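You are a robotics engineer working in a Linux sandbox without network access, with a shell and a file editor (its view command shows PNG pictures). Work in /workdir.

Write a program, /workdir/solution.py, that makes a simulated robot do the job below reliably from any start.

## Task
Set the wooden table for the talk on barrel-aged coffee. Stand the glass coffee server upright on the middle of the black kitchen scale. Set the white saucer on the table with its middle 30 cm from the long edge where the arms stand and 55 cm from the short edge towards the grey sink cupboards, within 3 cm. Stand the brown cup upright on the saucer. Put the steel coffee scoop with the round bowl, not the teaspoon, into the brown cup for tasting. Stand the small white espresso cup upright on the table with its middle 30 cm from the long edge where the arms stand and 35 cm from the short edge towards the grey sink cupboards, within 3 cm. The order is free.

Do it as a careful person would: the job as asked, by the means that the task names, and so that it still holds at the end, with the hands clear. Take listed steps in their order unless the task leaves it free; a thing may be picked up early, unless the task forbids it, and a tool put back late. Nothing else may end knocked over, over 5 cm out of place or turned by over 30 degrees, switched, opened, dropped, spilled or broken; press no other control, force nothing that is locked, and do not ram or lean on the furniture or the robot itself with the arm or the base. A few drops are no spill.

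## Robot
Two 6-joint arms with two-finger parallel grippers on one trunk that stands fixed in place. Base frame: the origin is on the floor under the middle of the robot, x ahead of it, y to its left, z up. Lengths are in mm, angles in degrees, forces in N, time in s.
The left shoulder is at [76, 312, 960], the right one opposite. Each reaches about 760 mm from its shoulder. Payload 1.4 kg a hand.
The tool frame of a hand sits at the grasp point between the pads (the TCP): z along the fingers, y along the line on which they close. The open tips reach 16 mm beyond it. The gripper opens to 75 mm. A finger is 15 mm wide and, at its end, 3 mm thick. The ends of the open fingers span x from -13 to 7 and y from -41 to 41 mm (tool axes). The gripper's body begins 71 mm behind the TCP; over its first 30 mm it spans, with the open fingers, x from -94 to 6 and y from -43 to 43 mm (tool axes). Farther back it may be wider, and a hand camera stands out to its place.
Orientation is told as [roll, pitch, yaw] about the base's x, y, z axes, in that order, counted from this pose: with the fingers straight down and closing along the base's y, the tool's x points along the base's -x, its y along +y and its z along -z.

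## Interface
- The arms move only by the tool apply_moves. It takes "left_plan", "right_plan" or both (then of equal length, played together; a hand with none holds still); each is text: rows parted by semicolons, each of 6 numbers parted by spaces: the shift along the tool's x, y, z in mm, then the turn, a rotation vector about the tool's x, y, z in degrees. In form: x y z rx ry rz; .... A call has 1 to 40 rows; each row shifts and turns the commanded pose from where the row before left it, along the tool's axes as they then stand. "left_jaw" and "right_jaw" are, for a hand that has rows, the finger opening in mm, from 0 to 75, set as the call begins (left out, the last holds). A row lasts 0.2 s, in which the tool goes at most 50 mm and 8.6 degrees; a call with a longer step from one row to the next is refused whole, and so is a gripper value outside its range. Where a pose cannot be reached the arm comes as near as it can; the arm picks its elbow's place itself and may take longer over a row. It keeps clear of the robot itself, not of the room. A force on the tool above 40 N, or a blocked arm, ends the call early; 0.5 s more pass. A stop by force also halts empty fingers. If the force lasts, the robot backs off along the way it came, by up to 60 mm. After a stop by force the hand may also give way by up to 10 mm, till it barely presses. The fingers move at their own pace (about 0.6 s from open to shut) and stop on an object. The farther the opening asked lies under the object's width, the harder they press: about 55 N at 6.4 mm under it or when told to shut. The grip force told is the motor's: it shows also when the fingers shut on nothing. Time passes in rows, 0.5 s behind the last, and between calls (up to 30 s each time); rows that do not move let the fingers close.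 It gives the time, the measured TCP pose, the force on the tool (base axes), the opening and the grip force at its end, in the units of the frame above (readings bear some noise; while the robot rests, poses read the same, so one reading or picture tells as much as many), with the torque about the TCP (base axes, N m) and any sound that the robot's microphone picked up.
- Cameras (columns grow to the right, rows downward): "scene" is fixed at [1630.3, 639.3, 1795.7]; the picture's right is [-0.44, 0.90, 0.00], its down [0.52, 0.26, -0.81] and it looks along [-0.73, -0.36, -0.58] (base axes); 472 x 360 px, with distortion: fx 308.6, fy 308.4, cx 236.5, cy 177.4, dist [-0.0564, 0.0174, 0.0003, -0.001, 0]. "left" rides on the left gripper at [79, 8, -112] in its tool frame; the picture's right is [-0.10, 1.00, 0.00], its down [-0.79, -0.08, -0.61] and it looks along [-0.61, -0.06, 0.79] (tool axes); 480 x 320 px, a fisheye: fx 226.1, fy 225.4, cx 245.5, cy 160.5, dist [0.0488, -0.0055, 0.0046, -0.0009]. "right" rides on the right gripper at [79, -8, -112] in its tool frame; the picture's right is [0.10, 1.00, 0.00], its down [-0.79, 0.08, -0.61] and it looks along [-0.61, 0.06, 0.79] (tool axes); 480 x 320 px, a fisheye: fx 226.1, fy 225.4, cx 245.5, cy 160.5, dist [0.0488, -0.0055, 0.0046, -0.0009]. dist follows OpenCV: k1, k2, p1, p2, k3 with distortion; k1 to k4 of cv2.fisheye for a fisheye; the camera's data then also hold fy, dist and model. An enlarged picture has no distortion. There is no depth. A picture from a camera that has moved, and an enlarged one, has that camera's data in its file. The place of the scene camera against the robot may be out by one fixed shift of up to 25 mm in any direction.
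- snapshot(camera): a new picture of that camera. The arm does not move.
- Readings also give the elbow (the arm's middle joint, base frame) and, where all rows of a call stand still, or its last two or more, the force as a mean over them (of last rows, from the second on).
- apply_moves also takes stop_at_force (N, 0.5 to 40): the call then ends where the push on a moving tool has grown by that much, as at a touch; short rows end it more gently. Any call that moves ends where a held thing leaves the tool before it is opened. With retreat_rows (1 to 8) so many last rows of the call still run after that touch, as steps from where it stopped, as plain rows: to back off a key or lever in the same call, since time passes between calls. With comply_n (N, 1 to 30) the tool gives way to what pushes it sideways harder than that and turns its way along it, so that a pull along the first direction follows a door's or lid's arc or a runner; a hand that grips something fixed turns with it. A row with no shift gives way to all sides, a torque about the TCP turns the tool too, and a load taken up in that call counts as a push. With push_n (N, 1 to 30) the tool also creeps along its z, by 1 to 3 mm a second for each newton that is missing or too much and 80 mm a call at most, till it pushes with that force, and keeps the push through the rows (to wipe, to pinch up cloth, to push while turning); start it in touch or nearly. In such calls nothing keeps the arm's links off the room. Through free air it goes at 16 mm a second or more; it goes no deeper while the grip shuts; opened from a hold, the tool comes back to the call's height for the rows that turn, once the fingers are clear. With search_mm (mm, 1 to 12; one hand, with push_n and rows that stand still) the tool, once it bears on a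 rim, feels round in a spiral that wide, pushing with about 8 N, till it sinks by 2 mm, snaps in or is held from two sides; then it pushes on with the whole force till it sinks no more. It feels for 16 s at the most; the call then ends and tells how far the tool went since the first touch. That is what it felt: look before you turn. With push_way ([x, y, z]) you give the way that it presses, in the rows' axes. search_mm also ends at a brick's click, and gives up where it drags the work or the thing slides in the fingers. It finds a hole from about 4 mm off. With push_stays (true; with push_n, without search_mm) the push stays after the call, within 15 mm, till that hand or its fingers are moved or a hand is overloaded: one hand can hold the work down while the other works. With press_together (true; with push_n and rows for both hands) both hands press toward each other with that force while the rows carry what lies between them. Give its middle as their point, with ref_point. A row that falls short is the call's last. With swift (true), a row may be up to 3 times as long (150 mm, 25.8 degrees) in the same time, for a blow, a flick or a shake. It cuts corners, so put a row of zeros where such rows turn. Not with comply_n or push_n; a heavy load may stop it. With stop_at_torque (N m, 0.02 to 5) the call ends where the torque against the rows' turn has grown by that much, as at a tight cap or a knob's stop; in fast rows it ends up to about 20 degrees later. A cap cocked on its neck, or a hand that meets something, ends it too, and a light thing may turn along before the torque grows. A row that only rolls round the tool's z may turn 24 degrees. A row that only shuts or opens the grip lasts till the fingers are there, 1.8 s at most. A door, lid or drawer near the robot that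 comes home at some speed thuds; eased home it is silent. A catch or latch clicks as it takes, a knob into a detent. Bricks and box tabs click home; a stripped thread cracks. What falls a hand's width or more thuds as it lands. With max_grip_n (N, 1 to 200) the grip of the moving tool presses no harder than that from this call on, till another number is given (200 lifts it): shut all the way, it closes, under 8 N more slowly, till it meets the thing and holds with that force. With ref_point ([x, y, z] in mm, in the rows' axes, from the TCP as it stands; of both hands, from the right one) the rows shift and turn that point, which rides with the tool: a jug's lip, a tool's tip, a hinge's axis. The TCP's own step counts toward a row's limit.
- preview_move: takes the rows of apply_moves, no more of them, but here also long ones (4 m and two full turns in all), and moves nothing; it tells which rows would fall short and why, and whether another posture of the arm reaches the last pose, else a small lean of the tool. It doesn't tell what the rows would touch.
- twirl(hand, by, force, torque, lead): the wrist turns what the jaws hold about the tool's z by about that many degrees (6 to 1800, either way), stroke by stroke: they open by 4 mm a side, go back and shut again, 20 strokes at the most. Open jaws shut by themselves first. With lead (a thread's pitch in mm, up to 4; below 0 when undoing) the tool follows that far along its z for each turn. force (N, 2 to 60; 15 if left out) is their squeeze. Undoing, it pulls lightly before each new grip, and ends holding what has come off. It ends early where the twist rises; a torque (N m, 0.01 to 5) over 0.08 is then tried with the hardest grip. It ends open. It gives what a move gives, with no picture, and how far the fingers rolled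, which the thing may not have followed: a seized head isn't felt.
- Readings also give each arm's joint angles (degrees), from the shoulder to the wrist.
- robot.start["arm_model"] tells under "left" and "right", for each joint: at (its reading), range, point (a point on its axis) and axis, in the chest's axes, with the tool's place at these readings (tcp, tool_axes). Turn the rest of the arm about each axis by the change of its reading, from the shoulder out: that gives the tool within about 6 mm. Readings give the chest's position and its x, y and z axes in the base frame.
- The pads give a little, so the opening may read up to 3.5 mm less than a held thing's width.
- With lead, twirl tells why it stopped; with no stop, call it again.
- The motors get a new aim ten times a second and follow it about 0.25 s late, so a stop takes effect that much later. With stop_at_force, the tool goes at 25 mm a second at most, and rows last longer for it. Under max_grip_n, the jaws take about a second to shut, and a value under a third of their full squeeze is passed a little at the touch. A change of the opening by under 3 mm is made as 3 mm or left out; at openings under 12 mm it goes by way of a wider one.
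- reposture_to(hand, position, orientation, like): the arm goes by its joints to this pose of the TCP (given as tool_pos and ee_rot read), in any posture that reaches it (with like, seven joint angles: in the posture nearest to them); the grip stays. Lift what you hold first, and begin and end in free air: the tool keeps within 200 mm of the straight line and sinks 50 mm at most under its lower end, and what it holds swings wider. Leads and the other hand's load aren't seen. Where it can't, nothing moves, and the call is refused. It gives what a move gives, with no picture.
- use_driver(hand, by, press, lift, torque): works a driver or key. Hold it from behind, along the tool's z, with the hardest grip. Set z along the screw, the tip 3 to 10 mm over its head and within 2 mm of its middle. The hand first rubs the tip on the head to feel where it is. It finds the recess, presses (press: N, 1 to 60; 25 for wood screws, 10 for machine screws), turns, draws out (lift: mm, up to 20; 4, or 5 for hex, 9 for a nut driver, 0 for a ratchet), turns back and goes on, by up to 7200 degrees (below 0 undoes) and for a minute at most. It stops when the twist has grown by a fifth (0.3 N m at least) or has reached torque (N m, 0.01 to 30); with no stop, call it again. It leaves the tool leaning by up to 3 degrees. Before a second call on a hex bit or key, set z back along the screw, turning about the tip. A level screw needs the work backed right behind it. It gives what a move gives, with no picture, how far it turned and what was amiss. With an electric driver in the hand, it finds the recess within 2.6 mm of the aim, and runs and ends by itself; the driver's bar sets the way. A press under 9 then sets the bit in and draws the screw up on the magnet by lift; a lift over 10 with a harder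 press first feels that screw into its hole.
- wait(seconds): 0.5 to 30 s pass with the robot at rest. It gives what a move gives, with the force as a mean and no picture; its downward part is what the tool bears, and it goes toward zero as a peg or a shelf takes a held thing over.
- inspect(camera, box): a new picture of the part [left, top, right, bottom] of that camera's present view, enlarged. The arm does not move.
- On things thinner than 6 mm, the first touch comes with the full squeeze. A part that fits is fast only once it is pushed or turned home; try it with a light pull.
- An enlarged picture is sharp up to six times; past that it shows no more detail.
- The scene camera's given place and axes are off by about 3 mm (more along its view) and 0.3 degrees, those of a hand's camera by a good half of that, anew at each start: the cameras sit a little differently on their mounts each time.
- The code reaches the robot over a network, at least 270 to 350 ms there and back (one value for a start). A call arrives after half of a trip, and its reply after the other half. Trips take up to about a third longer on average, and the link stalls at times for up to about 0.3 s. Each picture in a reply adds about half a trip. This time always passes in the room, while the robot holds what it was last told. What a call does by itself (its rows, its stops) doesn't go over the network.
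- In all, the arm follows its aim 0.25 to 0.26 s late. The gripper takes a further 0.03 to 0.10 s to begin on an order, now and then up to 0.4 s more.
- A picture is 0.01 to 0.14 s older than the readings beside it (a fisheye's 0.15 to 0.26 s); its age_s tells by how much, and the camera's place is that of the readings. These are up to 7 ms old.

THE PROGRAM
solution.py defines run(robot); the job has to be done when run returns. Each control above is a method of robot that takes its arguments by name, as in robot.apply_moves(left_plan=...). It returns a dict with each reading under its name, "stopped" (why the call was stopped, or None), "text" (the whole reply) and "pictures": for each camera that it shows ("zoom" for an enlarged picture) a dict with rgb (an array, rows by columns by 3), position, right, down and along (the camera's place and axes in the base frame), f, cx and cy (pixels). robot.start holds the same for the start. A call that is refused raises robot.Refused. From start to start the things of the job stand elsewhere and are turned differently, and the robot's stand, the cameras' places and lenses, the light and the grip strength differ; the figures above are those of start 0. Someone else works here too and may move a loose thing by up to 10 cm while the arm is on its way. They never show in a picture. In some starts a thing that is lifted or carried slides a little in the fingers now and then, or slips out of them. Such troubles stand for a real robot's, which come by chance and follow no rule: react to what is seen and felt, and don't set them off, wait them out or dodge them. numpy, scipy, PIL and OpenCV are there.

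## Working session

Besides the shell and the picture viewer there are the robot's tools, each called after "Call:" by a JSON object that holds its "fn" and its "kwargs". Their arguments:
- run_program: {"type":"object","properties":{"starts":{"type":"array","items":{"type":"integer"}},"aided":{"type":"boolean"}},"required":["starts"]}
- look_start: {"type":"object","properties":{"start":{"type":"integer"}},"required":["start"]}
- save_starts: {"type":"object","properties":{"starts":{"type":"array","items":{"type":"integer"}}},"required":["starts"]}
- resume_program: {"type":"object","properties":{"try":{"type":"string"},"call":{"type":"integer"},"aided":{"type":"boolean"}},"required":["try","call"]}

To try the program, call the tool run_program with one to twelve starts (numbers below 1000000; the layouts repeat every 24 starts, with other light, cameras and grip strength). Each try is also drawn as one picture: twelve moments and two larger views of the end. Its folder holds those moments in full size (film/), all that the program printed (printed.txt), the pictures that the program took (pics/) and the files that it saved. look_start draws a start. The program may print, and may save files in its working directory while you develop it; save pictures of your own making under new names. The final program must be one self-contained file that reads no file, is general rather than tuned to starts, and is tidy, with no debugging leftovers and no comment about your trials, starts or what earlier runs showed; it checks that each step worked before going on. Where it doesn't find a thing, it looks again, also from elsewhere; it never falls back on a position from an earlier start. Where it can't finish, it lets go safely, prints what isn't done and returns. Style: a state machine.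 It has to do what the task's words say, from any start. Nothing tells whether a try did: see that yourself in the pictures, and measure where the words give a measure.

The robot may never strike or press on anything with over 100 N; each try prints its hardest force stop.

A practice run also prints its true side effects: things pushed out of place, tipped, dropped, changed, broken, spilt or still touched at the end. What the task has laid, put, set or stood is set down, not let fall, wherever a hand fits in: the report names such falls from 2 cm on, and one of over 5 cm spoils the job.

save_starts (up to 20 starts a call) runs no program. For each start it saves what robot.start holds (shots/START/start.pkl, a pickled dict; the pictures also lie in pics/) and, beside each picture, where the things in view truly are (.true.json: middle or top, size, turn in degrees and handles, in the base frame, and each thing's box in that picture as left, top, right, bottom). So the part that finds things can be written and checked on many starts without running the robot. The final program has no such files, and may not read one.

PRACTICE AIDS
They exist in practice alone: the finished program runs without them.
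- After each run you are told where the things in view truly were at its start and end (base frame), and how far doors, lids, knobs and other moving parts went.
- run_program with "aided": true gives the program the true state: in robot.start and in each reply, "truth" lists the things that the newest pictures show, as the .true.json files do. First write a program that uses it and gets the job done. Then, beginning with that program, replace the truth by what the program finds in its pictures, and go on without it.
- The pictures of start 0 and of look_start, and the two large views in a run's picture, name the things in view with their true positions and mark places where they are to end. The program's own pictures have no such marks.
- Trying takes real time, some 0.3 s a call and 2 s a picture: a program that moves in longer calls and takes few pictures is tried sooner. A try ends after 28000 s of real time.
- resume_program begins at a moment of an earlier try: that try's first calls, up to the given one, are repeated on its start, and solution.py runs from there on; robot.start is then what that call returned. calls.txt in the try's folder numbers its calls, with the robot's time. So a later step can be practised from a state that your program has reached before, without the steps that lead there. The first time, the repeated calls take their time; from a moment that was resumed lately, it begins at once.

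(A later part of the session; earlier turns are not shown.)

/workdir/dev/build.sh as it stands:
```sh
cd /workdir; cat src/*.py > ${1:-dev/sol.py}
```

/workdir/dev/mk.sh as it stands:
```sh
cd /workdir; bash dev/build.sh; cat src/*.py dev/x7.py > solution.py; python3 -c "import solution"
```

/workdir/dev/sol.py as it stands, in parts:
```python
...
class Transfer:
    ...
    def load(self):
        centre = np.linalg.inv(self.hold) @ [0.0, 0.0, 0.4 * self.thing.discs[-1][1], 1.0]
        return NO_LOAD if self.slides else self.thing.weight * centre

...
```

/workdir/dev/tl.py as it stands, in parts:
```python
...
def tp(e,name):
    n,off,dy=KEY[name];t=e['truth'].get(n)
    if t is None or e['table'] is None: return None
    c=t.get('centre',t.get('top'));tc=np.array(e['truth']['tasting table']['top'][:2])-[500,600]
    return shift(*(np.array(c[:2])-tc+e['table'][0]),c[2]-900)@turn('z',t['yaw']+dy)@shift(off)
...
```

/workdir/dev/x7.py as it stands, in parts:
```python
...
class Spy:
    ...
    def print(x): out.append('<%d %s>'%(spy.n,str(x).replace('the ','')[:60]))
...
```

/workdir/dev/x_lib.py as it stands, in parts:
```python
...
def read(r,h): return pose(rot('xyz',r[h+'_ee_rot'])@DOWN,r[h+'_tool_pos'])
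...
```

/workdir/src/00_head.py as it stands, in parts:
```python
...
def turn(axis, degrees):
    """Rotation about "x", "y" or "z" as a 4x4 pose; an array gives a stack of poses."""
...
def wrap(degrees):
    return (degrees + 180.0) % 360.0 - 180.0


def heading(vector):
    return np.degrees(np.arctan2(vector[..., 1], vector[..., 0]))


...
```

```bash
cd /workdir/dev && (OMP_NUM_THREADS=1 timeout 570 python3 mock.py none $(seq 0 11) > ma.txt 2>&1 & OMP_NUM_THREADS=1 timeout 570 python3 mock.py none $(seq 12 23) > mb.txt 2>&1; wait); cat ma.txt mb.txt | cut -c1-260
```

```text
0 None OK  esp/l146(0.0,h13) ser/l21(2.1,h42) sau/l38(0.5,h17) bro/l104(0.2,h39) sco/l10(0.6,h94) 5s
1 None OK  esp/r57(0.0,h13) ser/l11(1.1,h43) sau/l9(0.1,h17) bro/r93(0.2,h39) sco/l1(2.1,h103) 6s
2 None OK  esp/r3(0.0,h13) ser/l9(1.5,h42) sau/l42(0.6,h17) bro/l134(0.2,h39) sco/l19(2.5,h99) 5s
3 None OK  esp/r33(0.0,h13) ser*/l6(1.6,h0) ser/l19(1.3,h46) sau/l9(0.0,h17) bro/l143(0.4,h39) sco/l3(1.9,h101) 3s
4 None OK  esp/r21(0.0,h13) ser/l19(1.4,h43) sau/l91(0.3,h17) bro/r88(0.3,h39) sco/l0(1.1,h101) 6s
5 None OK  esp/r147(0.0,h13) ser/l9(1.9,h43) sau/l5(0.1,h17) bro/l173(0.4,h39) sco/l3(1.5,h101) 5s
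6 None OK  esp/r183(0.0,h13) ser/l11(1.0,h42) sau/l83(0.0,h17) bro/l185(0.4,h39) sco/l0(0.9,h99) 6s
7 None OK  esp/r107(0.2,h13) ser/l15(2.3,h42) sau/r24(0.3,h20) bro/r35(0.4,h39) sco*/l7(1.1,h17) sco/r10(1.0,h99) 5s
8 None OK  esp/r69(0.0,h13) ser/r7(2.4,h42) sau/l71(0.1,h17) bro/r99(0.2,h39) sco/l9(1.6,h103) 5s
9 None OK  esp/r81(0.0,h13) ser*/l6(1.6,h0) ser/l19(1.0,h43) sau/l10(0.2,h17) bro/r142(0.3,h39) sco/l2(1.4,h101) 4s
10 None OK  esp/r57(0.0,h13) ser/l11(1.0,h42) sau/l29(0.1,h17) bro/r64(0.3,h39) sco/l2(2.9,h101) 6s
11 None OK  esp/r111(0.0,h13) sau/l5(0.1,h17) bro/l68(0.2,h39) ser/l11(0.9,h42) sco*/l4(0.7,h23) sco/l1(0.8,h96) 10s
12 None OK  esp/r28(0.1,h13) ser*/l4(1.4,h0) ser/l19(1.1,h42) sau/l57(0.0,h17) bro/l148(0.3,h39) sco/l10(1.0,h99) 5s
13 None OK  esp/r142(0.1,h13) ser/l19(1.2,h43) sau/l50(0.2,h17) bro/l136(0.3,h39) sco/l10(0.9,h99) 6s
14 None OK  esp/r136(0.1,h13) ser/l9(1.4,h42) bro*/r32(0.6,h17) sau/r73(0.0,h17) bro/r23(0.4,h39) sco/l2(1.5,h103) 6s
15 None OK  esp/r134(0.0,h13) ser/l11(1.1,h42) sau/l94(0.1,h17) bro/l177(0.2,h39) sco/l10(1.0,h99) 5s
16 None OK  esp/r57(0.0,h13) ser*/r19(1.2,h29) ser/l19(1.0,h42) sau/l90(0.0,h17) bro/r94(0.3,h39) sco/r9(0.8,h99) 5s
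17 None OK  esp/r3(0.0,h13) ser/l14(3.3,h42) sau/l84(0.1,h17) bro/l44(0.2,h39) sco/l25(4.5,h101) 3s
18 None OK  esp/r195(0.0,h13) ser*/l5(1.3,h0) ser/l11(1.2,h42) sau/l62(0.5,h17) bro/l8(0.2,h39) sco*/l5(0.6,h19) sco/l1(0.8,h96) 5s
19 None OK  esp/r2(0.0,h13) ser/l19(1.1,h42) sau/l91(0.0,h17) bro/r3(0.2,h39) sco/l1(1.4,h101) 5s
20 None OK  esp/r153(0.0,h13) ser/l11(1.4,h45) sau/l68(0.2,h17) bro/l65(0.4,h39) sco/l3(1.5,h101) 5s
21 None OK  esp/r129(0.0,h13) ser/l19(1.0,h42) sau/l3(0.2,h17) bro/l95(0.4,h39) sco/l0(0.9,h99) 5s
22 None OK  esp/r45(0.0,h13) ser/l19(1.2,h46) sau/l0(0.2,h17) bro/l65(0.4,h39) sco/l0(0.9,h99) 6s
23 None OK  esp/r74(0.0,h13) ser*/r1(1.5,h0) ser/l19(1.2,h43) sau/l1(0.1,h17) bro/r86(0.2,h39) sco/l3(1.5,h101) 4s
```

```bash
cd /workdir && bash dev/mk.sh
```

```text
(no output)
```

Call:
{"fn": "run_program", "kwargs": {"starts": [68,69,70,71,72,73,74,75,76,77,78,79], "aided": true}}

```text
start 68: the program ran to its end; ended at 453 s after 295 calls; force stops 0; side effects: none; picture: runs/027_start68/film.png
truly, at the start (base frame, mm): coffee server middle [500.0, 254.0, 960.0], turned -90.0 degrees; kitchen scale pan top [688.0, 423.0, 918.0], turned -90.0 degrees; saucer middle [665.0, 181.0, 910.0], turned 92.0 degrees; tasting table top [850.0, 75.0, 900.0], turned -90.0 degrees; coffee cup middle [482.0, 20.0, 929.0], turned 137.0 degrees; espresso cup middle [425.0, -219.0, 922.0], turned -160.0 degrees; coffee scoop middle [463.0, 453.0, 912.0], turned -52.0 degrees; server lid middle [500.0, 243.0, 1017.0], turned -90.0 degrees; kitchen scale middle [670.0, 423.0, 909.0], turned -90.0 degrees
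truly, at the end (base frame, mm): coffee server middle [689.0, 436.0, 978.0], turned -97.0 degrees; saucer middle [656.0, 24.0, 910.0], turned 40.0 degrees; tasting table top [850.0, 75.0, 900.0], turned -90.0 degrees; coffee cup middle [667.0, 11.0, 935.0], turned 139.0 degrees; espresso cup middle [667.0, -167.0, 922.0], turned -150.0 degrees; coffee scoop middle [630.0, 3.0, 959.0], turned -157.0 degrees
truly, parts that move: kitchen scale tare button slides from 0 (shut) to 2 (open) mm: -0 at the start, -0 to -0 on the way, -0 at the end
LOOK[4, 4] esp/r39 ser/l11 sau/l92 bro/l167 sco/l3 cpu 58

start 69: the program ran to its end; ended at 614 s after 397 calls; force stops 0; side effects: none; picture: runs/027_start69/film.png
truly, at the start (base frame, mm): coffee server middle [410.0, 188.0, 960.0], turned 71.0 degrees; kitchen scale pan top [661.0, 370.0, 918.0], turned -90.0 degrees; saucer middle [694.0, 102.0, 910.0], turned -40.0 degrees; tasting table top [850.0, 75.0, 900.0], turned -90.0 degrees; coffee cup middle [431.0, -16.0, 929.0], turned -121.0 degrees; espresso cup middle [555.0, -222.0, 922.0], turned -137.0 degrees; coffee scoop middle [408.0, 431.0, 912.0], turned 122.0 degrees; server lid middle [414.0, 198.0, 1017.0], turned 71.0 degrees; kitchen scale middle [643.0, 370.0, 909.0], turned -90.0 degrees
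truly, at the end (base frame, mm): coffee server middle [661.0, 361.0, 978.0], turned 102.0 degrees; saucer middle [644.0, 22.0, 910.0], turned -63.0 degrees; tasting table top [850.0, 75.0, 900.0], turned -90.0 degrees; coffee cup middle [655.0, 27.0, 935.0], turned -117.0 degrees; espresso cup middle [665.0, -171.0, 922.0], turned -138.0 degrees; coffee scoop middle [619.0, 5.0, 959.0], turned -171.0 degrees
truly, parts that move: kitchen scale tare button slides from 0 (shut) to 2 (open) mm: -0 at the start, -0 to -0 on the way, -0 at the end
LOOK[4, 4] esp/r129 ser/l19 sau/l89 bro/l95 ser/l19 ser/l19 sco/l1 cpu 67

start 70: the program ran to its end; ended at 394 s after 253 calls; force stops 0; side effects: none; picture: runs/027_start70/film.png
truly, at the start (base frame, mm): coffee server middle [408.0, 186.0, 960.0], turned 8.0 degrees; kitchen scale pan top [688.0, 398.0, 918.0], turned -90.0 degrees; saucer middle [669.0, 159.0, 910.0], turned -9.0 degrees; tasting table top [850.0, 75.0, 900.0], turned -90.0 degrees; coffee cup middle [461.0, -7.0, 929.0], turned 138.0 degrees; espresso cup middle [551.0, -166.0, 922.0], turned -30.0 degrees; coffee scoop middle [404.0, 435.0, 912.0], turned -101.0 degrees; server lid middle [419.0, 187.0, 1017.0], turned 8.0 degrees; kitchen scale middle [670.0, 398.0, 909.0], turned -90.0 degrees
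truly, at the end (base frame, mm): coffee server middle [682.0, 390.0, 978.0], turned 45.0 degrees; saucer middle [649.0, 24.0, 910.0], turned -54.0 degrees; tasting table top [850.0, 75.0, 900.0], turned -90.0 degrees; coffee cup middle [663.0, 10.0, 935.0], turned 134.0 degrees; espresso cup middle [651.0, -171.0, 922.0], turned -32.0 degrees; coffee scoop middle [626.0, 5.0, 959.0], turned -162.0 degrees
truly, parts that move: kitchen scale tare button slides from 0 (shut) to 2 (open) mm: -0 at the start, -0 to -0 on the way, -0 at the end
LOOK[4, 4] esp/r45 ser/l19 sau/l92 bro/l167 sco/l1 cpu 50

start 71: the program ran to its end; ended at 479 s after 336 calls; force stops 0; side effects: none; picture: runs/027_start71/film.png
truly, at the start (base frame, mm): coffee server middle [436.0, -80.0, 960.0], turned 100.0 degrees; kitchen scale pan top [638.0, 111.0, 918.0], turned -90.0 degrees; saucer middle [659.0, -65.0, 910.0], turned -2.0 degrees; tasting table top [800.0, -125.0, 900.0], turned -90.0 degrees; coffee cup middle [373.0, -258.0, 929.0], turned 163.0 degrees; espresso cup middle [561.0, -452.0, 922.0], turned 159.0 degrees; coffee scoop middle [411.0, 105.0, 912.0], turned -35.0 degrees; kitchen scale middle [620.0, 111.0, 909.0], turned -90.0 degrees; server lid middle [434.0, -69.0, 1017.0], turned 101.0 degrees
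truly, at the end (base frame, mm): coffee server middle [626.0, 111.0, 978.0], turned 4.0 degrees; saucer middle [606.0, -178.0, 910.0], turned -33.0 degrees; tasting table top [800.0, -125.0, 900.0], turned -90.0 degrees; coffee cup middle [619.0, -178.0, 935.0], turned 161.0 degrees; espresso cup middle [610.0, -380.0, 922.0], turned 155.0 degrees; coffee scoop middle [579.0, -185.0, 959.0], turned -156.0 degrees
truly, parts that move: kitchen scale tare button slides from 0 (shut) to 2 (open) mm: -0 at the start, -0 to -0 on the way, -0 at the end
LOOK[4, 4] esp/r50 ser*/r1 ser/l19 <136 left arm sags far under its load> sau/l1 bro/r51 sco/l3 cpu 53

start 72: the program ran to its end; ended at 431 s after 284 calls; force stops 0; side effects: none; picture: runs/027_start72/film.png
truly, at the start (base frame, mm): coffee server middle [457.0, 378.0, 960.0], turned 91.0 degrees; kitchen scale pan top [638.0, 556.0, 918.0], turned -90.0 degrees; saucer middle [687.0, 304.0, 910.0], turned -152.0 degrees; tasting table top [800.0, 325.0, 900.0], turned -90.0 degrees; coffee cup middle [384.0, 213.0, 929.0], turned -113.0 degrees; espresso cup middle [467.0, 3.0, 922.0], turned 54.0 degrees; coffee scoop middle [392.0, 571.0, 912.0], turned -85.0 degrees; server lid middle [457.0, 389.0, 1017.0], turned 91.0 degrees; kitchen scale middle [620.0, 556.0, 909.0], turned -90.0 degrees
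truly, at the end (base frame, mm): coffee server middle [632.0, 541.0, 978.0], turned 52.0 degrees; kitchen scale pan top [638.0, 556.0, 918.0], turned -90.0 degrees; saucer middle [596.0, 273.0, 910.0], turned 178.0 degrees; tasting table top [800.0, 325.0, 900.0], turned -90.0 degrees; coffee cup middle [604.0, 282.0, 935.0], turned -109.0 degrees; espresso cup middle [596.0, 64.0, 922.0], turned 52.0 degrees; coffee scoop middle [577.0, 290.0, 959.0], turned 140.0 degrees; kitchen scale tare button middle [534.0, 501.0, 919.0], slid to -0.0 (shut 0.0, open 2.0)
truly, parts that move: kitchen scale tare button slides from 0 (shut) to 2 (open) mm: -0 at the start, -0 to -0 on the way, -0 at the end
LOOK[4, 3] esp/l135 ser/l21 sau/l94 bro/l92 sco/l10 cpu 60

start 73: the program ran to its end; ended at 495 s after 338 calls; force stops 0; side effects: none; picture: runs/027_start73/film.png
truly, at the start (base frame, mm): coffee server middle [442.0, 1.0, 960.0], turned -90.0 degrees; kitchen scale pan top [630.0, 170.0, 918.0], turned -90.0 degrees; saucer middle [649.0, -47.0, 910.0], turned -43.0 degrees; tasting table top [850.0, -125.0, 900.0], turned -90.0 degrees; coffee cup middle [397.0, -186.0, 929.0], turned -96.0 degrees; espresso cup middle [432.0, -486.0, 922.0], turned -56.0 degrees; coffee scoop middle [437.0, 299.0, 912.0], turned 77.0 degrees; kitchen scale tare button middle [526.0, 115.0, 919.0], slid to -0.0 (shut 0.0, open 2.0); kitchen scale middle [612.0, 170.0, 909.0], turned -90.0 degrees; server lid middle [442.0, -10.0, 1017.0], turned -90.0 degrees
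truly, at the end (base frame, mm): coffee server middle [634.0, 182.0, 978.0], turned -120.0 degrees; saucer middle [651.0, -165.0, 910.0], turned -69.0 degrees; tasting table top [850.0, -125.0, 900.0], turned -90.0 degrees; coffee cup middle [648.0, -152.0, 935.0], turned -93.0 degrees; espresso cup middle [657.0, -367.0, 922.0], turned -65.0 degrees; coffee scoop middle [616.0, -167.0, 959.0], turned 173.0 degrees
truly, parts that move: kitchen scale tare button slides from 0 (shut) to 2 (open) mm: -0 at the start, -0 to -0 on the way, -0 at the end
LOOK[4, 4] esp/r33 ser/l11 <113 left arm sags far under its load> sau/l93 bro/r4 sco/l1 cpu 76

start 74: the program ran to its end; ended at 451 s after 278 calls; force stops 0; side effects: none; picture: runs/027_start74/film.png
truly, at the start (base frame, mm): coffee server middle [387.0, 324.0, 960.0], turned -2.0 degrees; kitchen scale pan top [638.0, 484.0, 918.0], turned -90.0 degrees; saucer middle [680.0, 216.0, 910.0], turned -156.0 degrees; tasting table top [800.0, 225.0, 900.0], turned -90.0 degrees; coffee cup middle [368.0, 149.0, 929.0], turned 64.0 degrees; espresso cup middle [509.0, -73.0, 922.0], turned -95.0 degrees; coffee scoop middle [423.0, 648.0, 912.0], turned 124.0 degrees; server lid middle [398.0, 324.0, 1017.0], turned -2.0 degrees; kitchen scale tare button middle [534.0, 429.0, 919.0], slid to -0.0 (shut 0.0, open 2.0)
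truly, at the end (base frame, mm): coffee server middle [632.0, 499.0, 978.0], turned -48.0 degrees; kitchen scale pan top [638.0, 484.0, 918.0], turned -90.0 degrees; saucer middle [605.0, 176.0, 910.0], turned 153.0 degrees; tasting table top [800.0, 225.0, 900.0], turned -90.0 degrees; coffee cup middle [602.0, 166.0, 935.0], turned 68.0 degrees; espresso cup middle [605.0, -16.0, 922.0], turned -96.0 degrees; coffee scoop middle [585.0, 199.0, 960.0], turned 143.0 degrees
truly, parts that move: kitchen scale tare button slides from 0 (shut) to 2 (open) mm: -0 at the start, -0 to -0 on the way, -0 at the end
LOOK[4, 4] esp/r27 ser/l10 sau/l0 bro/l146 sco/l19 cpu 59

start 75: the program ran to its end; ended at 515 s after 348 calls; force stops 0; side effects: none; picture: runs/027_start75/film.png
truly, at the start (base frame, mm): coffee server middle [521.0, 87.0, 960.0], turned 179.0 degrees; kitchen scale pan top [688.0, 305.0, 918.0], turned -90.0 degrees; saucer middle [723.0, 7.0, 910.0], turned -70.0 degrees; tasting table top [850.0, 75.0, 900.0], turned -90.0 degrees; coffee cup middle [462.0, -67.0, 929.0], turned 170.0 degrees; espresso cup middle [492.0, -367.0, 922.0], turned -4.0 degrees; coffee scoop middle [480.0, 297.0, 912.0], turned -48.0 degrees; server lid middle [510.0, 87.0, 1017.0], turned 179.0 degrees; kitchen scale middle [670.0, 305.0, 909.0], turned -90.0 degrees
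truly, at the end (base frame, mm): coffee server middle [697.0, 292.0, 978.0], turned 103.0 degrees; kitchen scale pan top [688.0, 305.0, 918.0], turned -90.0 degrees; saucer middle [649.0, 24.0, 910.0], turned -69.0 degrees; tasting table top [850.0, 75.0, 900.0], turned -90.0 degrees; coffee cup middle [665.0, 23.0, 935.0], turned 172.0 degrees; espresso cup middle [647.0, -179.0, 922.0], turned 3.0 degrees; coffee scoop middle [627.0, 7.0, 959.0], turned -153.0 degrees
truly, parts that move: kitchen scale tare button slides from 0 (shut) to 2 (open) mm: -0 at the start, -0 to -0 on the way, -0 at the end
LOOK[4, 4] esp/r21 ser*/l6 ser/l19 <178 let_go: left arm cannot reach its aim> sau/l87 bro/l137 sco/l3 cpu 63

start 76: the program ran to its end; ended at 460 s after 278 calls; force stops 0; side effects: none; picture: runs/027_start76/film.png
truly, at the start (base frame, mm): coffee server middle [416.0, 98.0, 960.0], turned -4.0 degrees; kitchen scale pan top [644.0, 270.0, 918.0], turned -90.0 degrees; saucer middle [667.0, 69.0, 910.0], turned 8.0 degrees; tasting table top [850.0, -25.0, 900.0], turned -90.0 degrees; coffee cup middle [435.0, -61.0, 929.0], turned 157.0 degrees; espresso cup middle [506.0, -285.0, 922.0], turned -19.0 degrees; coffee scoop middle [404.0, 272.0, 912.0], turned 117.0 degrees; server lid middle [427.0, 97.0, 1017.0], turned -4.0 degrees; kitchen scale middle [626.0, 270.0, 909.0], turned -90.0 degrees
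truly, at the end (base frame, mm): coffee server middle [630.0, 265.0, 978.0], turned 39.0 degrees; kitchen scale pan top [644.0, 270.0, 918.0], turned -90.0 degrees; saucer middle [656.0, -76.0, 910.0], turned -37.0 degrees; tasting table top [850.0, -25.0, 900.0], turned -90.0 degrees; coffee cup middle [677.0, -84.0, 935.0], turned 149.0 degrees; espresso cup middle [644.0, -273.0, 922.0], turned -24.0 degrees; coffee scoop middle [633.0, -76.0, 959.0], turned 166.0 degrees
truly, parts that move: kitchen scale tare button slides from 0 (shut) to 2 (open) mm: -0 at the start, -0 to -0 on the way, -0 at the end
LOOK[4, 4] esp/r20 ser/l19 sau/l93 bro/r46 sco/l0 cpu 50

start 77: the program ran to its end; ended at 569 s after 374 calls; force stops 0; side effects: none; picture: runs/027_start77/film.png
truly, at the start (base frame, mm): coffee server middle [449.0, 249.0, 960.0], turned -139.0 degrees; kitchen scale pan top [688.0, 430.0, 918.0], turned -90.0 degrees; saucer middle [707.0, 231.0, 910.0], turned -16.0 degrees; tasting table top [850.0, 75.0, 900.0], turned -90.0 degrees; coffee cup middle [409.0, -28.0, 929.0], turned 11.0 degrees; espresso cup middle [510.0, -269.0, 922.0], turned 86.0 degrees; coffee scoop middle [400.0, 486.0, 912.0], turned 47.0 degrees; server lid middle [441.0, 242.0, 1017.0], turned -138.0 degrees
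truly, at the end (base frame, mm): coffee server middle [681.0, 440.0, 978.0], turned -56.0 degrees; kitchen scale pan top [688.0, 430.0, 918.0], turned -90.0 degrees; saucer middle [651.0, 28.0, 910.0], turned -70.0 degrees; tasting table top [850.0, 75.0, 900.0], turned -90.0 degrees; coffee cup middle [644.0, 28.0, 935.0], turned 6.0 degrees; espresso cup middle [655.0, -185.0, 922.0], turned 86.0 degrees; coffee scoop middle [631.0, 12.0, 959.0], turned -154.0 degrees
truly, parts that move: kitchen scale tare button slides from 0 (shut) to 2 (open) mm: -0 at the start, -0 to -0 on the way, -0 at the end
LOOK[4, 4] esp/r135 ser/l9 <112 server has slipped in fingers> LOOK[8, 8] ser/l11 sau/l2 bro/l161 sco/l3 cpu 85

start 78: the program ran to its end; ended at 454 s after 304 calls; force stops 0; side effects: none; picture: runs/027_start78/film.png
truly, at the start (base frame, mm): coffee server middle [500.0, 119.0, 960.0], turned -90.0 degrees; kitchen scale pan top [688.0, 288.0, 918.0], turned -90.0 degrees; saucer middle [711.0, -18.0, 910.0], turned 23.0 degrees; tasting table top [850.0, 75.0, 900.0], turned -90.0 degrees; coffee cup middle [440.0, -91.0, 929.0], turned -3.0 degrees; espresso cup middle [610.0, -315.0, 922.0], turned 53.0 degrees; coffee scoop middle [469.0, 379.0, 912.0], turned 132.0 degrees; server lid middle [500.0, 108.0, 1017.0], turned -90.0 degrees; kitchen scale middle [670.0, 288.0, 909.0], turned -90.0 degrees
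truly, at the end (base frame, mm): coffee server middle [691.0, 298.0, 978.0], turned -104.0 degrees; saucer middle [648.0, 24.0, 910.0], turned 22.0 degrees; tasting table top [850.0, 75.0, 900.0], turned -90.0 degrees; coffee cup middle [645.0, 23.0, 935.0], turned -6.0 degrees; espresso cup middle [650.0, -186.0, 922.0], turned 53.0 degrees; coffee scoop middle [628.0, 11.0, 960.0], turned -159.0 degrees
truly, parts that move: kitchen scale tare button slides from 0 (shut) to 2 (open) mm: -0 at the start, -0 to -0 on the way, -0 at the end
LOOK[4, 4] esp/r171 ser/l11 sau/l89 bro/l161 sco/l1 cpu 77

start 79: the program ran to its end; ended at 798 s after 512 calls; force stops 0; side effects: none; picture: runs/027_start79/film.png
truly, at the start (base frame, mm): coffee server middle [525.0, -143.0, 960.0], turned 1.0 degrees; kitchen scale pan top [738.0, 89.0, 918.0], turned -90.0 degrees; saucer middle [827.0, -166.0, 910.0], turned -78.0 degrees; tasting table top [900.0, -175.0, 900.0], turned -90.0 degrees; coffee cup middle [526.0, -296.0, 929.0], turned -5.0 degrees; espresso cup middle [538.0, -520.0, 922.0], turned -104.0 degrees; coffee scoop middle [443.0, 81.0, 912.0], turned 58.0 degrees; server lid middle [536.0, -143.0, 1017.0], turned 1.0 degrees; kitchen scale tare button middle [634.0, 34.0, 919.0], slid to -0.0 (shut 0.0, open 2.0)
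truly, at the end (base frame, mm): coffee server middle [723.0, 84.0, 978.0], turned 18.0 degrees; saucer middle [704.0, -233.0, 910.0], turned -130.0 degrees; tasting table top [900.0, -175.0, 900.0], turned -90.0 degrees; coffee cup middle [692.0, -234.0, 935.0], turned -21.0 degrees; espresso cup middle [710.0, -420.0, 922.0], turned -103.0 degrees; coffee scoop middle [680.0, -218.0, 959.0], turned 148.0 degrees
truly, parts that move: kitchen scale tare button slides from 0 (shut) to 2 (open) mm: -0 at the start, -0 to -0 on the way, -0 at the end
LOOK[4, 4] esp/r29 ser/l15 <125 left arm sags far under its load> sau/r4 bro/r197 LOOK[8, 8] bro/r155 bro/r35 sco*/l7 <378 scoop is not before hand> LOOK[11, 10] sco*/r5 sco/r2 cpu 128
```

```bash
cd /workdir && ls runs/027_start69; cat runs/027_start69/printed.txt | tail -5; cd dev; python3 tl.py 027_start69 | grep -n "" | sed -n 1,80p | cut -c1-220
```

```text
calls.txt
film
film.png
log.pkl
pics
printed.txt
solution.py
LOOK[4, 4] esp/r129 ser/l19 sau/l89 bro/l95 ser/l19 ser/l19 sco/l1 cpu 67
1:6 0 unfold None   sau(697,97,10|-40)None bro(428,-32,29|59)None esp(551,-233,22|43)None ser(417,194,60|-109)None sco(440,381,12|122)None sca(646,365,18|0)None 
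2:19 23 look_around None   sau(687,99,10|-40)None bro(418,-30,29|59)None esp(541,-232,22|43)None ser(407,196,60|-109)None sco(430,383,12|122)None sca(636,367,18|0)None 
3:48 109 approach espresso cup right  sau(687,99,10|-40)e[1 -4 0 z0] bro(418,-30,29|59)e[1 -3 -1 z-0] esp(541,-232,22|43)e[1 -2 -0 z0] ser(407,196,60|-109)e[0 -2 -1 z0] sco(430,383,12|122)e[1 -2 -0 z-0] sca(636,367,18|0)
4:61 123 lift espresso cup right  esp(543,-233,23|40)e[7 -3 -3 z1] 
5:62 124 lift espresso cup right  esp(546,-233,30|40)e[10 -3 -3 z1] 
6:64 0 watch espresso cup right  esp(546,-233,32|40)e[6 -4 -3 z11] 
7:66 130 carry espresso cup right  esp(608,-205,37|41)e[68 24 -2 z11] 
8:67 0 watch espresso cup right  esp(608,-205,37|41)e[7 -5 -4 z16] 
9:69 134 carry espresso cup right  esp(650,-182,35|42)e[49 18 -3 z16] 
10:70 0 watch espresso cup right  esp(650,-182,35|42)e[7 -5 -3 z14] 
11:71 137 set_down espresso cup right  esp(651,-181,23|42)e[8 -4 -3 z14] 
12:73 0 adjust espresso cup right  esp(651,-182,23|42)e[8 -5 -3 z0] 
13:91 168 approach server left  esp(651,-180,22|42)e[0 -3 -3 z-0] 
14:103 182 grasp server left  ser(411,193,61|-111)e[1 -4 -3 z0] 
15:106 186 lift server left  ser(413,194,74|-113)e[3 -3 -5 z-2] 
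16:107 187 lift server left  ser(414,192,80|-114)e[4 -4 -6 z-2] 
17:108 0 watch server left  ser(414,192,80|-114)e[5 -5 -5 z19] 
18:111 192 carry server left  ser(472,187,83|-109)e[63 -11 -0 z19] 
19:112 0 watch server left  ser(473,187,83|-109)e[5 -7 -6 z23] 
20:114 195 watch server left  ser(477,187,82|-109)e[9 -7 -6 z23] 
21:115 197 carry server left  ser(536,191,85|-103)e[68 -3 0 z23] 
22:116 0 watch server left  ser(536,191,85|-103)e[4 -6 -5 z25] 
23:118 199 watch server left  ser(536,191,82|-103)e[4 -6 -5 z25] 
24:119 202 carry server left  ser(584,209,100|-98)e[52 13 -0 z25] 
25:120 0 watch server left  ser(584,209,100|-98)e[5 -6 -6 z41] 
26:123 207 carry server left  ser(623,262,100|-90)e[44 47 2 z41] 
27:124 0 watch server left  ser(623,262,100|-90)e[6 -6 -6 z41] 
28:127 212 carry server left  ser(664,331,92|-94)e[47 63 -10 z41] 
29:128 0 watch server left  ser(664,331,92|-94)e[19 -7 -16 z43] 
30:129 215 carry server left  ser(671,363,89|-91)e[25 25 -13 z43] 
31:130 0 watch server left  ser(671,363,89|-91)e[19 -5 -16 z40] 
32:132 219 set_down server left  ser(680,365,86|-92)e[28 -3 -17 z40] 
33:134 223 let_go server left  ser(675,361,78|-91)e[21 -8 -16 z18] 
34:151 252 approach saucer left  ser(673,362,78|-94)e[3 -1 -19 z18] sca(636,367,18|0)e[6 -5 0 z0] 
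35:162 264 grasp saucer left  sau(690,98,12|-40)e[4 -5 0 z0] 
36:164 266 lift saucer left  sau(691,97,13|-40)e[4 -8 0 z5] 
37:166 269 lift saucer left  sau(688,95,14|-40)e[1 -10 0 z5] 
38:167 0 watch saucer left  sau(688,95,14|-40)e[2 -8 0 z11] 
39:169 274 carry saucer left  sau(643,20,20|-61)e[-43 -83 0 z11] 
40:170 0 watch saucer left  sau(643,20,20|-61)e[-0 -7 0 z18] 
41:171 276 watch saucer left  sau(642,17,22|-62)e[-1 -10 0 z18] 
42:172 277 carry saucer left  sau(641,13,24|-63)e[-2 -14 0 z18] 
43:173 0 watch saucer left  sau(640,13,24|-63)e[-2 -9 0 z23] 
44:175 280 watch saucer left  sau(641,13,20|-63)e[-1 -9 0 z23] 
45:176 282 set_down saucer left  sau(643,12,14|-63)e[1 -10 0 z23] 
46:178 0 adjust saucer left  sau(643,12,12|-63)e[0 -10 0 z0] 
47:180 288 adjust saucer left  sau(640,12,14|-63)e[-3 -10 0 z0] 
48:182 290 adjust saucer left  sau(637,17,16|-63)e[-6 -5 0 z0] 
49:184 294 adjust saucer left  sau(638,18,13|-63)e[-5 -4 0 z0] 
50:186 296 let_go saucer left  sau(637,19,10|-63)e[-6 -3 0 z0] 
51:203 326 approach brown cup left  sau(637,19,10|-63)e[1 -3 0 z-0] ser(673,362,78|-94)e[-1 1 -19 z18] sca(636,367,18|0)e[1 -3 0 z0] 
52:214 338 lift brown cup left  bro(418,-31,30|61)e[3 -5 8 z3] 
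53:215 339 lift brown cup left  bro(420,-28,37|63)e[4 -2 10 z3] 
54:217 0 watch brown cup left  bro(419,-29,39|64)e[2 -3 7 z14] 
55:219 345 carry brown cup left  bro(479,-20,43|65)e[62 7 8 z14] 
56:220 0 watch brown cup left  bro(479,-19,43|65)e[-0 -4 7 z18] 
57:222 349 carry brown cup left  bro(527,-8,65|65)e[48 7 7 z18] 
58:223 0 watch brown cup left  bro(527,-8,65|65)e[-0 -6 7 z39] 
59:225 353 carry brown cup left  bro(590,5,65|66)e[63 7 8 z39] 
60:226 0 watch brown cup left  bro(590,5,65|66)e[0 -6 6 z40] 
61:227 357 carry brown cup left  bro(636,16,64|67)e[46 4 7 z40] 
62:228 0 watch brown cup left  bro(636,16,64|67)e[0 -5 7 z41] 
63:231 362 set_down brown cup left  bro(641,14,37|67)e[5 -7 7 z41] 
64:233 0 adjust brown cup left  bro(641,14,37|66)e[5 -8 6 z6] 
65:251 392 approach server left  bro(643,13,35|63)e[-0 -2 2 z6] 
66:260 403 grasp server left  ser(678,360,78|-84)e[4 -1 -9 z18] 
67:265 408 grasp server left  ser(681,356,78|-81)e[7 -5 -6 z18] 
68:267 410 lift server left  ser(683,357,78|-82)e[10 -4 -7 z15] 
69:268 412 lift server left  ser(690,359,83|-90)e[18 -2 -15 z15] 
70:269 413 lift server left  ser(691,357,89|-90)e[19 -4 -15 z15] 
71:270 0 watch server left  ser(692,357,89|-91)e[20 -6 -16 z34] 
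72:272 417 carry server left  ser(674,362,90|-91)e[2 -1 -16 z34] 
73:273 0 watch server left  ser(674,362,89|-91)e[19 -6 -16 z35] 
74:274 419 watch server left  ser(674,363,94|-91)e[19 -5 -16 z35] 
75:275 420 watch server left  ser(674,363,97|-91)e[19 -5 -16 z35] 
76:276 422 set_down server left  ser(672,364,82|-91)e[17 -4 -16 z35] 
77:278 427 let_go server left  ser(670,363,78|-91)e[15 -6 -16 z18] 
78:295 452 approach server left  ser(670,363,78|-91)e[1 0 -16 z18] sca(636,367,18|0)e[5 -5 -0 z0] 
79:307 467 grasp server left  ser(670,360,78|-89)e[2 -3 -14 z18] 
80:309 470 lift server left  ser(671,361,78|-90)e[1 -4 0 z16] 
```

```bash
cd /workdir/dev; python3 tl.py 027_start79 | cut -c1-200 | tail -70
```

```text
230 346 carry brown cup right  bro(662,-245,65|177)e[69 23 5 z50] 
231 0 watch brown cup right  bro(662,-245,65|177)e[6 0 5 z42] 
233 350 carry brown cup right  bro(703,-228,62|178)e[47 17 6 z42] 
234 0 watch brown cup right  bro(703,-228,62|178)e[5 0 5 z39] 
235 353 set_down brown cup right  bro(709,-227,36|178)e[11 1 5 z39] 
237 0 adjust brown cup right  bro(709,-227,36|178)e[12 1 6 z6] 
238 357 let_go brown cup right  bro(714,-225,36|178)e[17 3 6 z6] 
256 385 look_around None   bro(714,-225,35|179)e[2 -2 168 z6] 
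286 454 approach brown cup right  
300 469 lift brown cup right  bro(713,-225,36|-177)e[-0 -6 172 z5] 
301 471 lift brown cup right  bro(723,-226,54|165)e[9 -7 154 z5] 
303 0 watch brown cup right  bro(723,-226,54|165)e[10 -5 154 z37] 
305 476 carry brown cup right  bro(707,-237,54|161)e[-5 -16 150 z37] 
306 0 watch brown cup right  bro(707,-237,54|161)e[10 -7 153 z38] 
309 481 set_down brown cup right  bro(708,-237,36|160)e[11 -7 152 z38] 
311 0 adjust brown cup right  bro(708,-237,36|160)e[11 -8 152 z6] 
312 485 let_go brown cup right  bro(714,-238,36|159)e[17 -10 152 z6] 
330 512 approach brown cup right  bro(714,-238,36|159)e[2 -2 -2 z6] 
343 526 grasp brown cup right  bro(713,-235,36|165)e[0 2 4 z6] 
344 527 lift brown cup right  bro(714,-236,36|165)e[2 -4 2 z8] 
345 529 lift brown cup right  bro(713,-239,69|164)e[2 -7 1 z8] 
347 0 watch brown cup right  bro(712,-241,69|163)e[-0 -5 2 z43] 
349 534 carry brown cup right  bro(697,-238,57|159)e[-15 -2 -2 z43] 
350 0 watch brown cup right  bro(697,-238,57|159)e[0 -6 2 z31] 
351 536 watch brown cup right  bro(697,-236,61|159)e[0 -4 2 z31] 
352 537 watch brown cup right  bro(697,-234,64|159)e[0 -2 2 z31] 
353 539 set_down brown cup right  bro(695,-234,36|159)e[-2 -2 2 z31] 
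355 0 adjust brown cup right  bro(695,-234,36|159)e[-1 -6 2 z6] 
356 544 let_go brown cup right  bro(699,-236,35|159)e[3 -8 2 z6] 
374 572 approach scoop left  bro(699,-236,35|159)e[2 -2 -1 z6] 
376 574 approach scoop left  sco(446,-21,12|65)e[37 -59 7 z0] 
377 576 approach scoop left  sco(448,-25,12|65)e[39 -63 7 z0] 
381 588 look_around None   
411 657 approach scoop right  sco(448,-25,12|65)e[2 -1 -0 z0] 
425 671 lift scoop right  sco(450,-25,12|65)e[0 -2 -0 z1] 
426 673 lift scoop right  sco(447,-26,19|65)e[-3 -3 -0 z1] 
428 0 watch scoop right  sco(446,-26,20|65)e[0 -2 -0 z11] 
429 676 watch scoop right  sco(445,-26,26|65)e[-1 -2 -0 z11] 
430 679 carry scoop right  sco(462,-97,28|72)e[16 -74 7 z11] 
431 0 watch scoop right  sco(462,-97,28|72)e[-2 1 -0 z21] 
432 681 watch scoop right  sco(461,-100,29|72)e[-3 -2 -0 z21] 
433 683 carry scoop right  sco(468,-168,30|79)e[4 -70 7 z21] 
434 0 watch scoop right  sco(468,-168,30|79)e[-1 1 -0 z24] 
435 686 carry scoop right  sco(462,-234,29|87)e[-7 -65 8 z24] 
436 0 watch scoop right  sco(462,-234,29|87)e[-0 1 0 z20] 
438 691 carry scoop right  sco(455,-273,30|90)e[-7 -38 3 z20] 
439 0 watch scoop right  sco(455,-273,30|90)e[-0 1 0 z17] 
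441 695 set_down scoop right  sco(454,-273,16|90)e[-1 1 0 z17] 
443 697 let_go scoop right  sco(454,-272,12|90)e[-1 0 0 z0] 
461 725 approach scoop right  sco(454,-272,12|90)e[3 -2 -0 z-0] 
472 737 grasp scoop right  sco(451,-272,12|90)e[-0 -2 -0 z-0] 
474 739 lift scoop right  sco(450,-272,12|90)e[-1 -9 -0 z-2] 
475 741 lift scoop right  sco(450,-276,23|91)e[-1 -13 1 z-2] 
476 742 lift scoop right  sco(452,-276,27|91)e[1 -13 1 z-2] 
477 0 watch scoop right  sco(452,-276,27|91)e[1 -7 0 z14] 
478 744 watch scoop right  sco(452,-279,30|90)e[1 -10 -1 z14] 
479 748 carry scoop right  sco(494,-226,55|98)e[43 42 7 z14] 
480 0 watch scoop right  sco(494,-226,55|98)e[-2 -15 0 z27] 
482 756 carry scoop right  sco(594,-171,68|137)e[98 40 39 z27] 
483 0 watch scoop right  sco(594,-171,68|137)e[4 -21 -1 z38] 
485 760 carry scoop right  sco(624,-189,120|144)e[34 -39 6 z38] 
486 0 watch scoop right  sco(624,-189,120|144)e[5 -20 -1 z93] 
487 762 watch scoop right  sco(626,-189,116|144)e[7 -20 -1 z93] 
488 765 carry scoop right  sco(684,-229,130|144)e[65 -60 -1 z93] 
489 0 watch scoop right  sco(684,-229,130|144)e[5 -20 -1 z102] 
490 768 carry scoop right  sco(713,-251,130|144)e[34 -42 -1 z102] 
491 0 watch scoop right  sco(713,-251,130|144)e[5 -20 -1 z103] 
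492 773 set_down scoop right  sco(714,-251,64|144)e[6 -20 -1 z103] 
493 774 set_down scoop right  sco(715,-251,61|144)e[7 -20 -1 z103] 
494 775 let_go scoop right  sco(720,-244,59|148)e[12 -13 4 z34] 
```

```bash
cd /workdir/dev; cat > t69.py <<'E'
from tl import *
import glob
rows=[]
for d in sorted(glob.glob('../runs/02[0-9]_start*/log.pkl')):
    L=pickle.load(open(d,'rb'));run=d.split('/')[2]
    if not L[-1]['truth']: continue
    for k,e in enumerate(L[:-1]):
        if e['thing']=='scoop' and e['state']=='set_down' and L[k-1]['state']=='watch' and e['plan']['goal'][2,3]>3:
            w=L[k-1];T=tp(w,'scoop');P=w['poses']['scoop'];C=tp(w,'brown cup');Cp=w['poses']['brown cup']
            t=w['truth']['coffee scoop'];c=np.array(t['centre'])-[0,0,900.];c[:2]+=w['table'][0]-(np.array(w['truth']['tasting table']['top'][:2])-[500,600])
            yaw=heading(P[:,0]);R=turn('z',-yaw)[:3,:3]
            d3=R@(c-(P@[53.5,0,12,1])[:3]);dc=R[:2,:2]@(C[:2,3]-Cp[:2,3])
            g=R@(P[:3,3]-e['plan']['goal'][:3,3])
            print(run,e['hand'][0],e['plan']['grip'],'held err',d3.round(),'dyaw %.0f'%wrap(t['yaw']-yaw),'cup err',dc.round(),'aim',g[:2].round(),'=> rel',(d3[:2]-dc+g[:2]).round(),'end z',L[-1]['truth']['coffee scoop']['centre'][2])
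E
python3 t69.py 2>&1 | tail -75
```

```text
026_start1 r 8 held err [ 2. -2. -5.] dyaw -2 cup err [-1.  1.] aim [-1.  0.] => rel [ 2. -3.] end z 959.0
026_start12 r 8 held err [-5. -6. -6.] dyaw 5 cup err [-1.  3.] aim [-0. -0.] => rel [-4. -8.] end z 960.0
026_start3 r 10 held err [ 3. -1. -4.] dyaw -3 cup err [-1.  1.] aim [-1. -0.] => rel [ 3. -2.] end z 960.0
026_start6 r 10 held err [-2. -2.  1.] dyaw -2 cup err [-1. -1.] aim [1. 1.] => rel [ 0. -0.] end z 960.0
027_start68 l 3 held err [-4. -5. -3.] dyaw 2 cup err [-2.  0.] aim [-1.  0.] => rel [-3. -5.] end z 959.0
027_start69 l 1 held err [-3.  3. -4.] dyaw 1 cup err [1. 2.] aim [1. 0.] => rel [-3.  1.] end z 959.0
027_start70 l 1 held err [ -6.  -1. -12.] dyaw 1 cup err [1. 1.] aim [-0. -1.] => rel [-7. -3.] end z 959.0
027_start71 l 3 held err [-7.  0. -5.] dyaw 1 cup err [-2.  2.] aim [-1. -0.] => rel [-6. -2.] end z 959.0
027_start72 l 10 held err [-10.   4.  -3.] dyaw -1 cup err [-1.  1.] aim [-1.  1.] => rel [-10.   4.] end z 959.0
027_start73 l 1 held err [-10.  -1. -11.] dyaw 0 cup err [-2. -1.] aim [1. 0.] => rel [-7. -0.] end z 959.0
027_start74 l 19 held err [-4. -4. -7.] dyaw -1 cup err [ 1. -2.] aim [1. 0.] => rel [-4. -2.] end z 960.0
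027_start75 l 3 held err [-4.  2. -7.] dyaw 1 cup err [-0.  3.] aim [-1.  0.] => rel [-5. -1.] end z 959.0
027_start76 l 0 held err [ -5.   1. -10.] dyaw -0 cup err [-0.  3.] aim [-1.  0.] => rel [-6. -1.] end z 959.0
027_start77 l 3 held err [-8. -1. -4.] dyaw 1 cup err [-2.  0.] aim [0. 1.] => rel [-6. -0.] end z 959.0
027_start78 l 1 held err [-4.  3. -5.] dyaw 0 cup err [-1.  4.] aim [0. 1.] => rel [-3.  0.] end z 960.0
027_start79 r 2 held err [-7.  2. -4.] dyaw -1 cup err [-3.  0.] aim [ 0. -0.] => rel [-4.  2.] end z 959.0
```

```bash
cd /workdir && cat src/*.py > solution.py && python3 -m pyflakes solution.py 2>&1 | head; python3 -c "import ast;ast.parse(open('solution.py').read())"; awk 'length>125' solution.py | wc -l; cp solution.py dev/clean_v2.py; rm -rf src_old6; cp -r src src_old6; df -h /workdir | tail -1
```

```text
python3.13: No module named pyflakes
1
/dev/vda        252G  6.6G   75G   9% /
```

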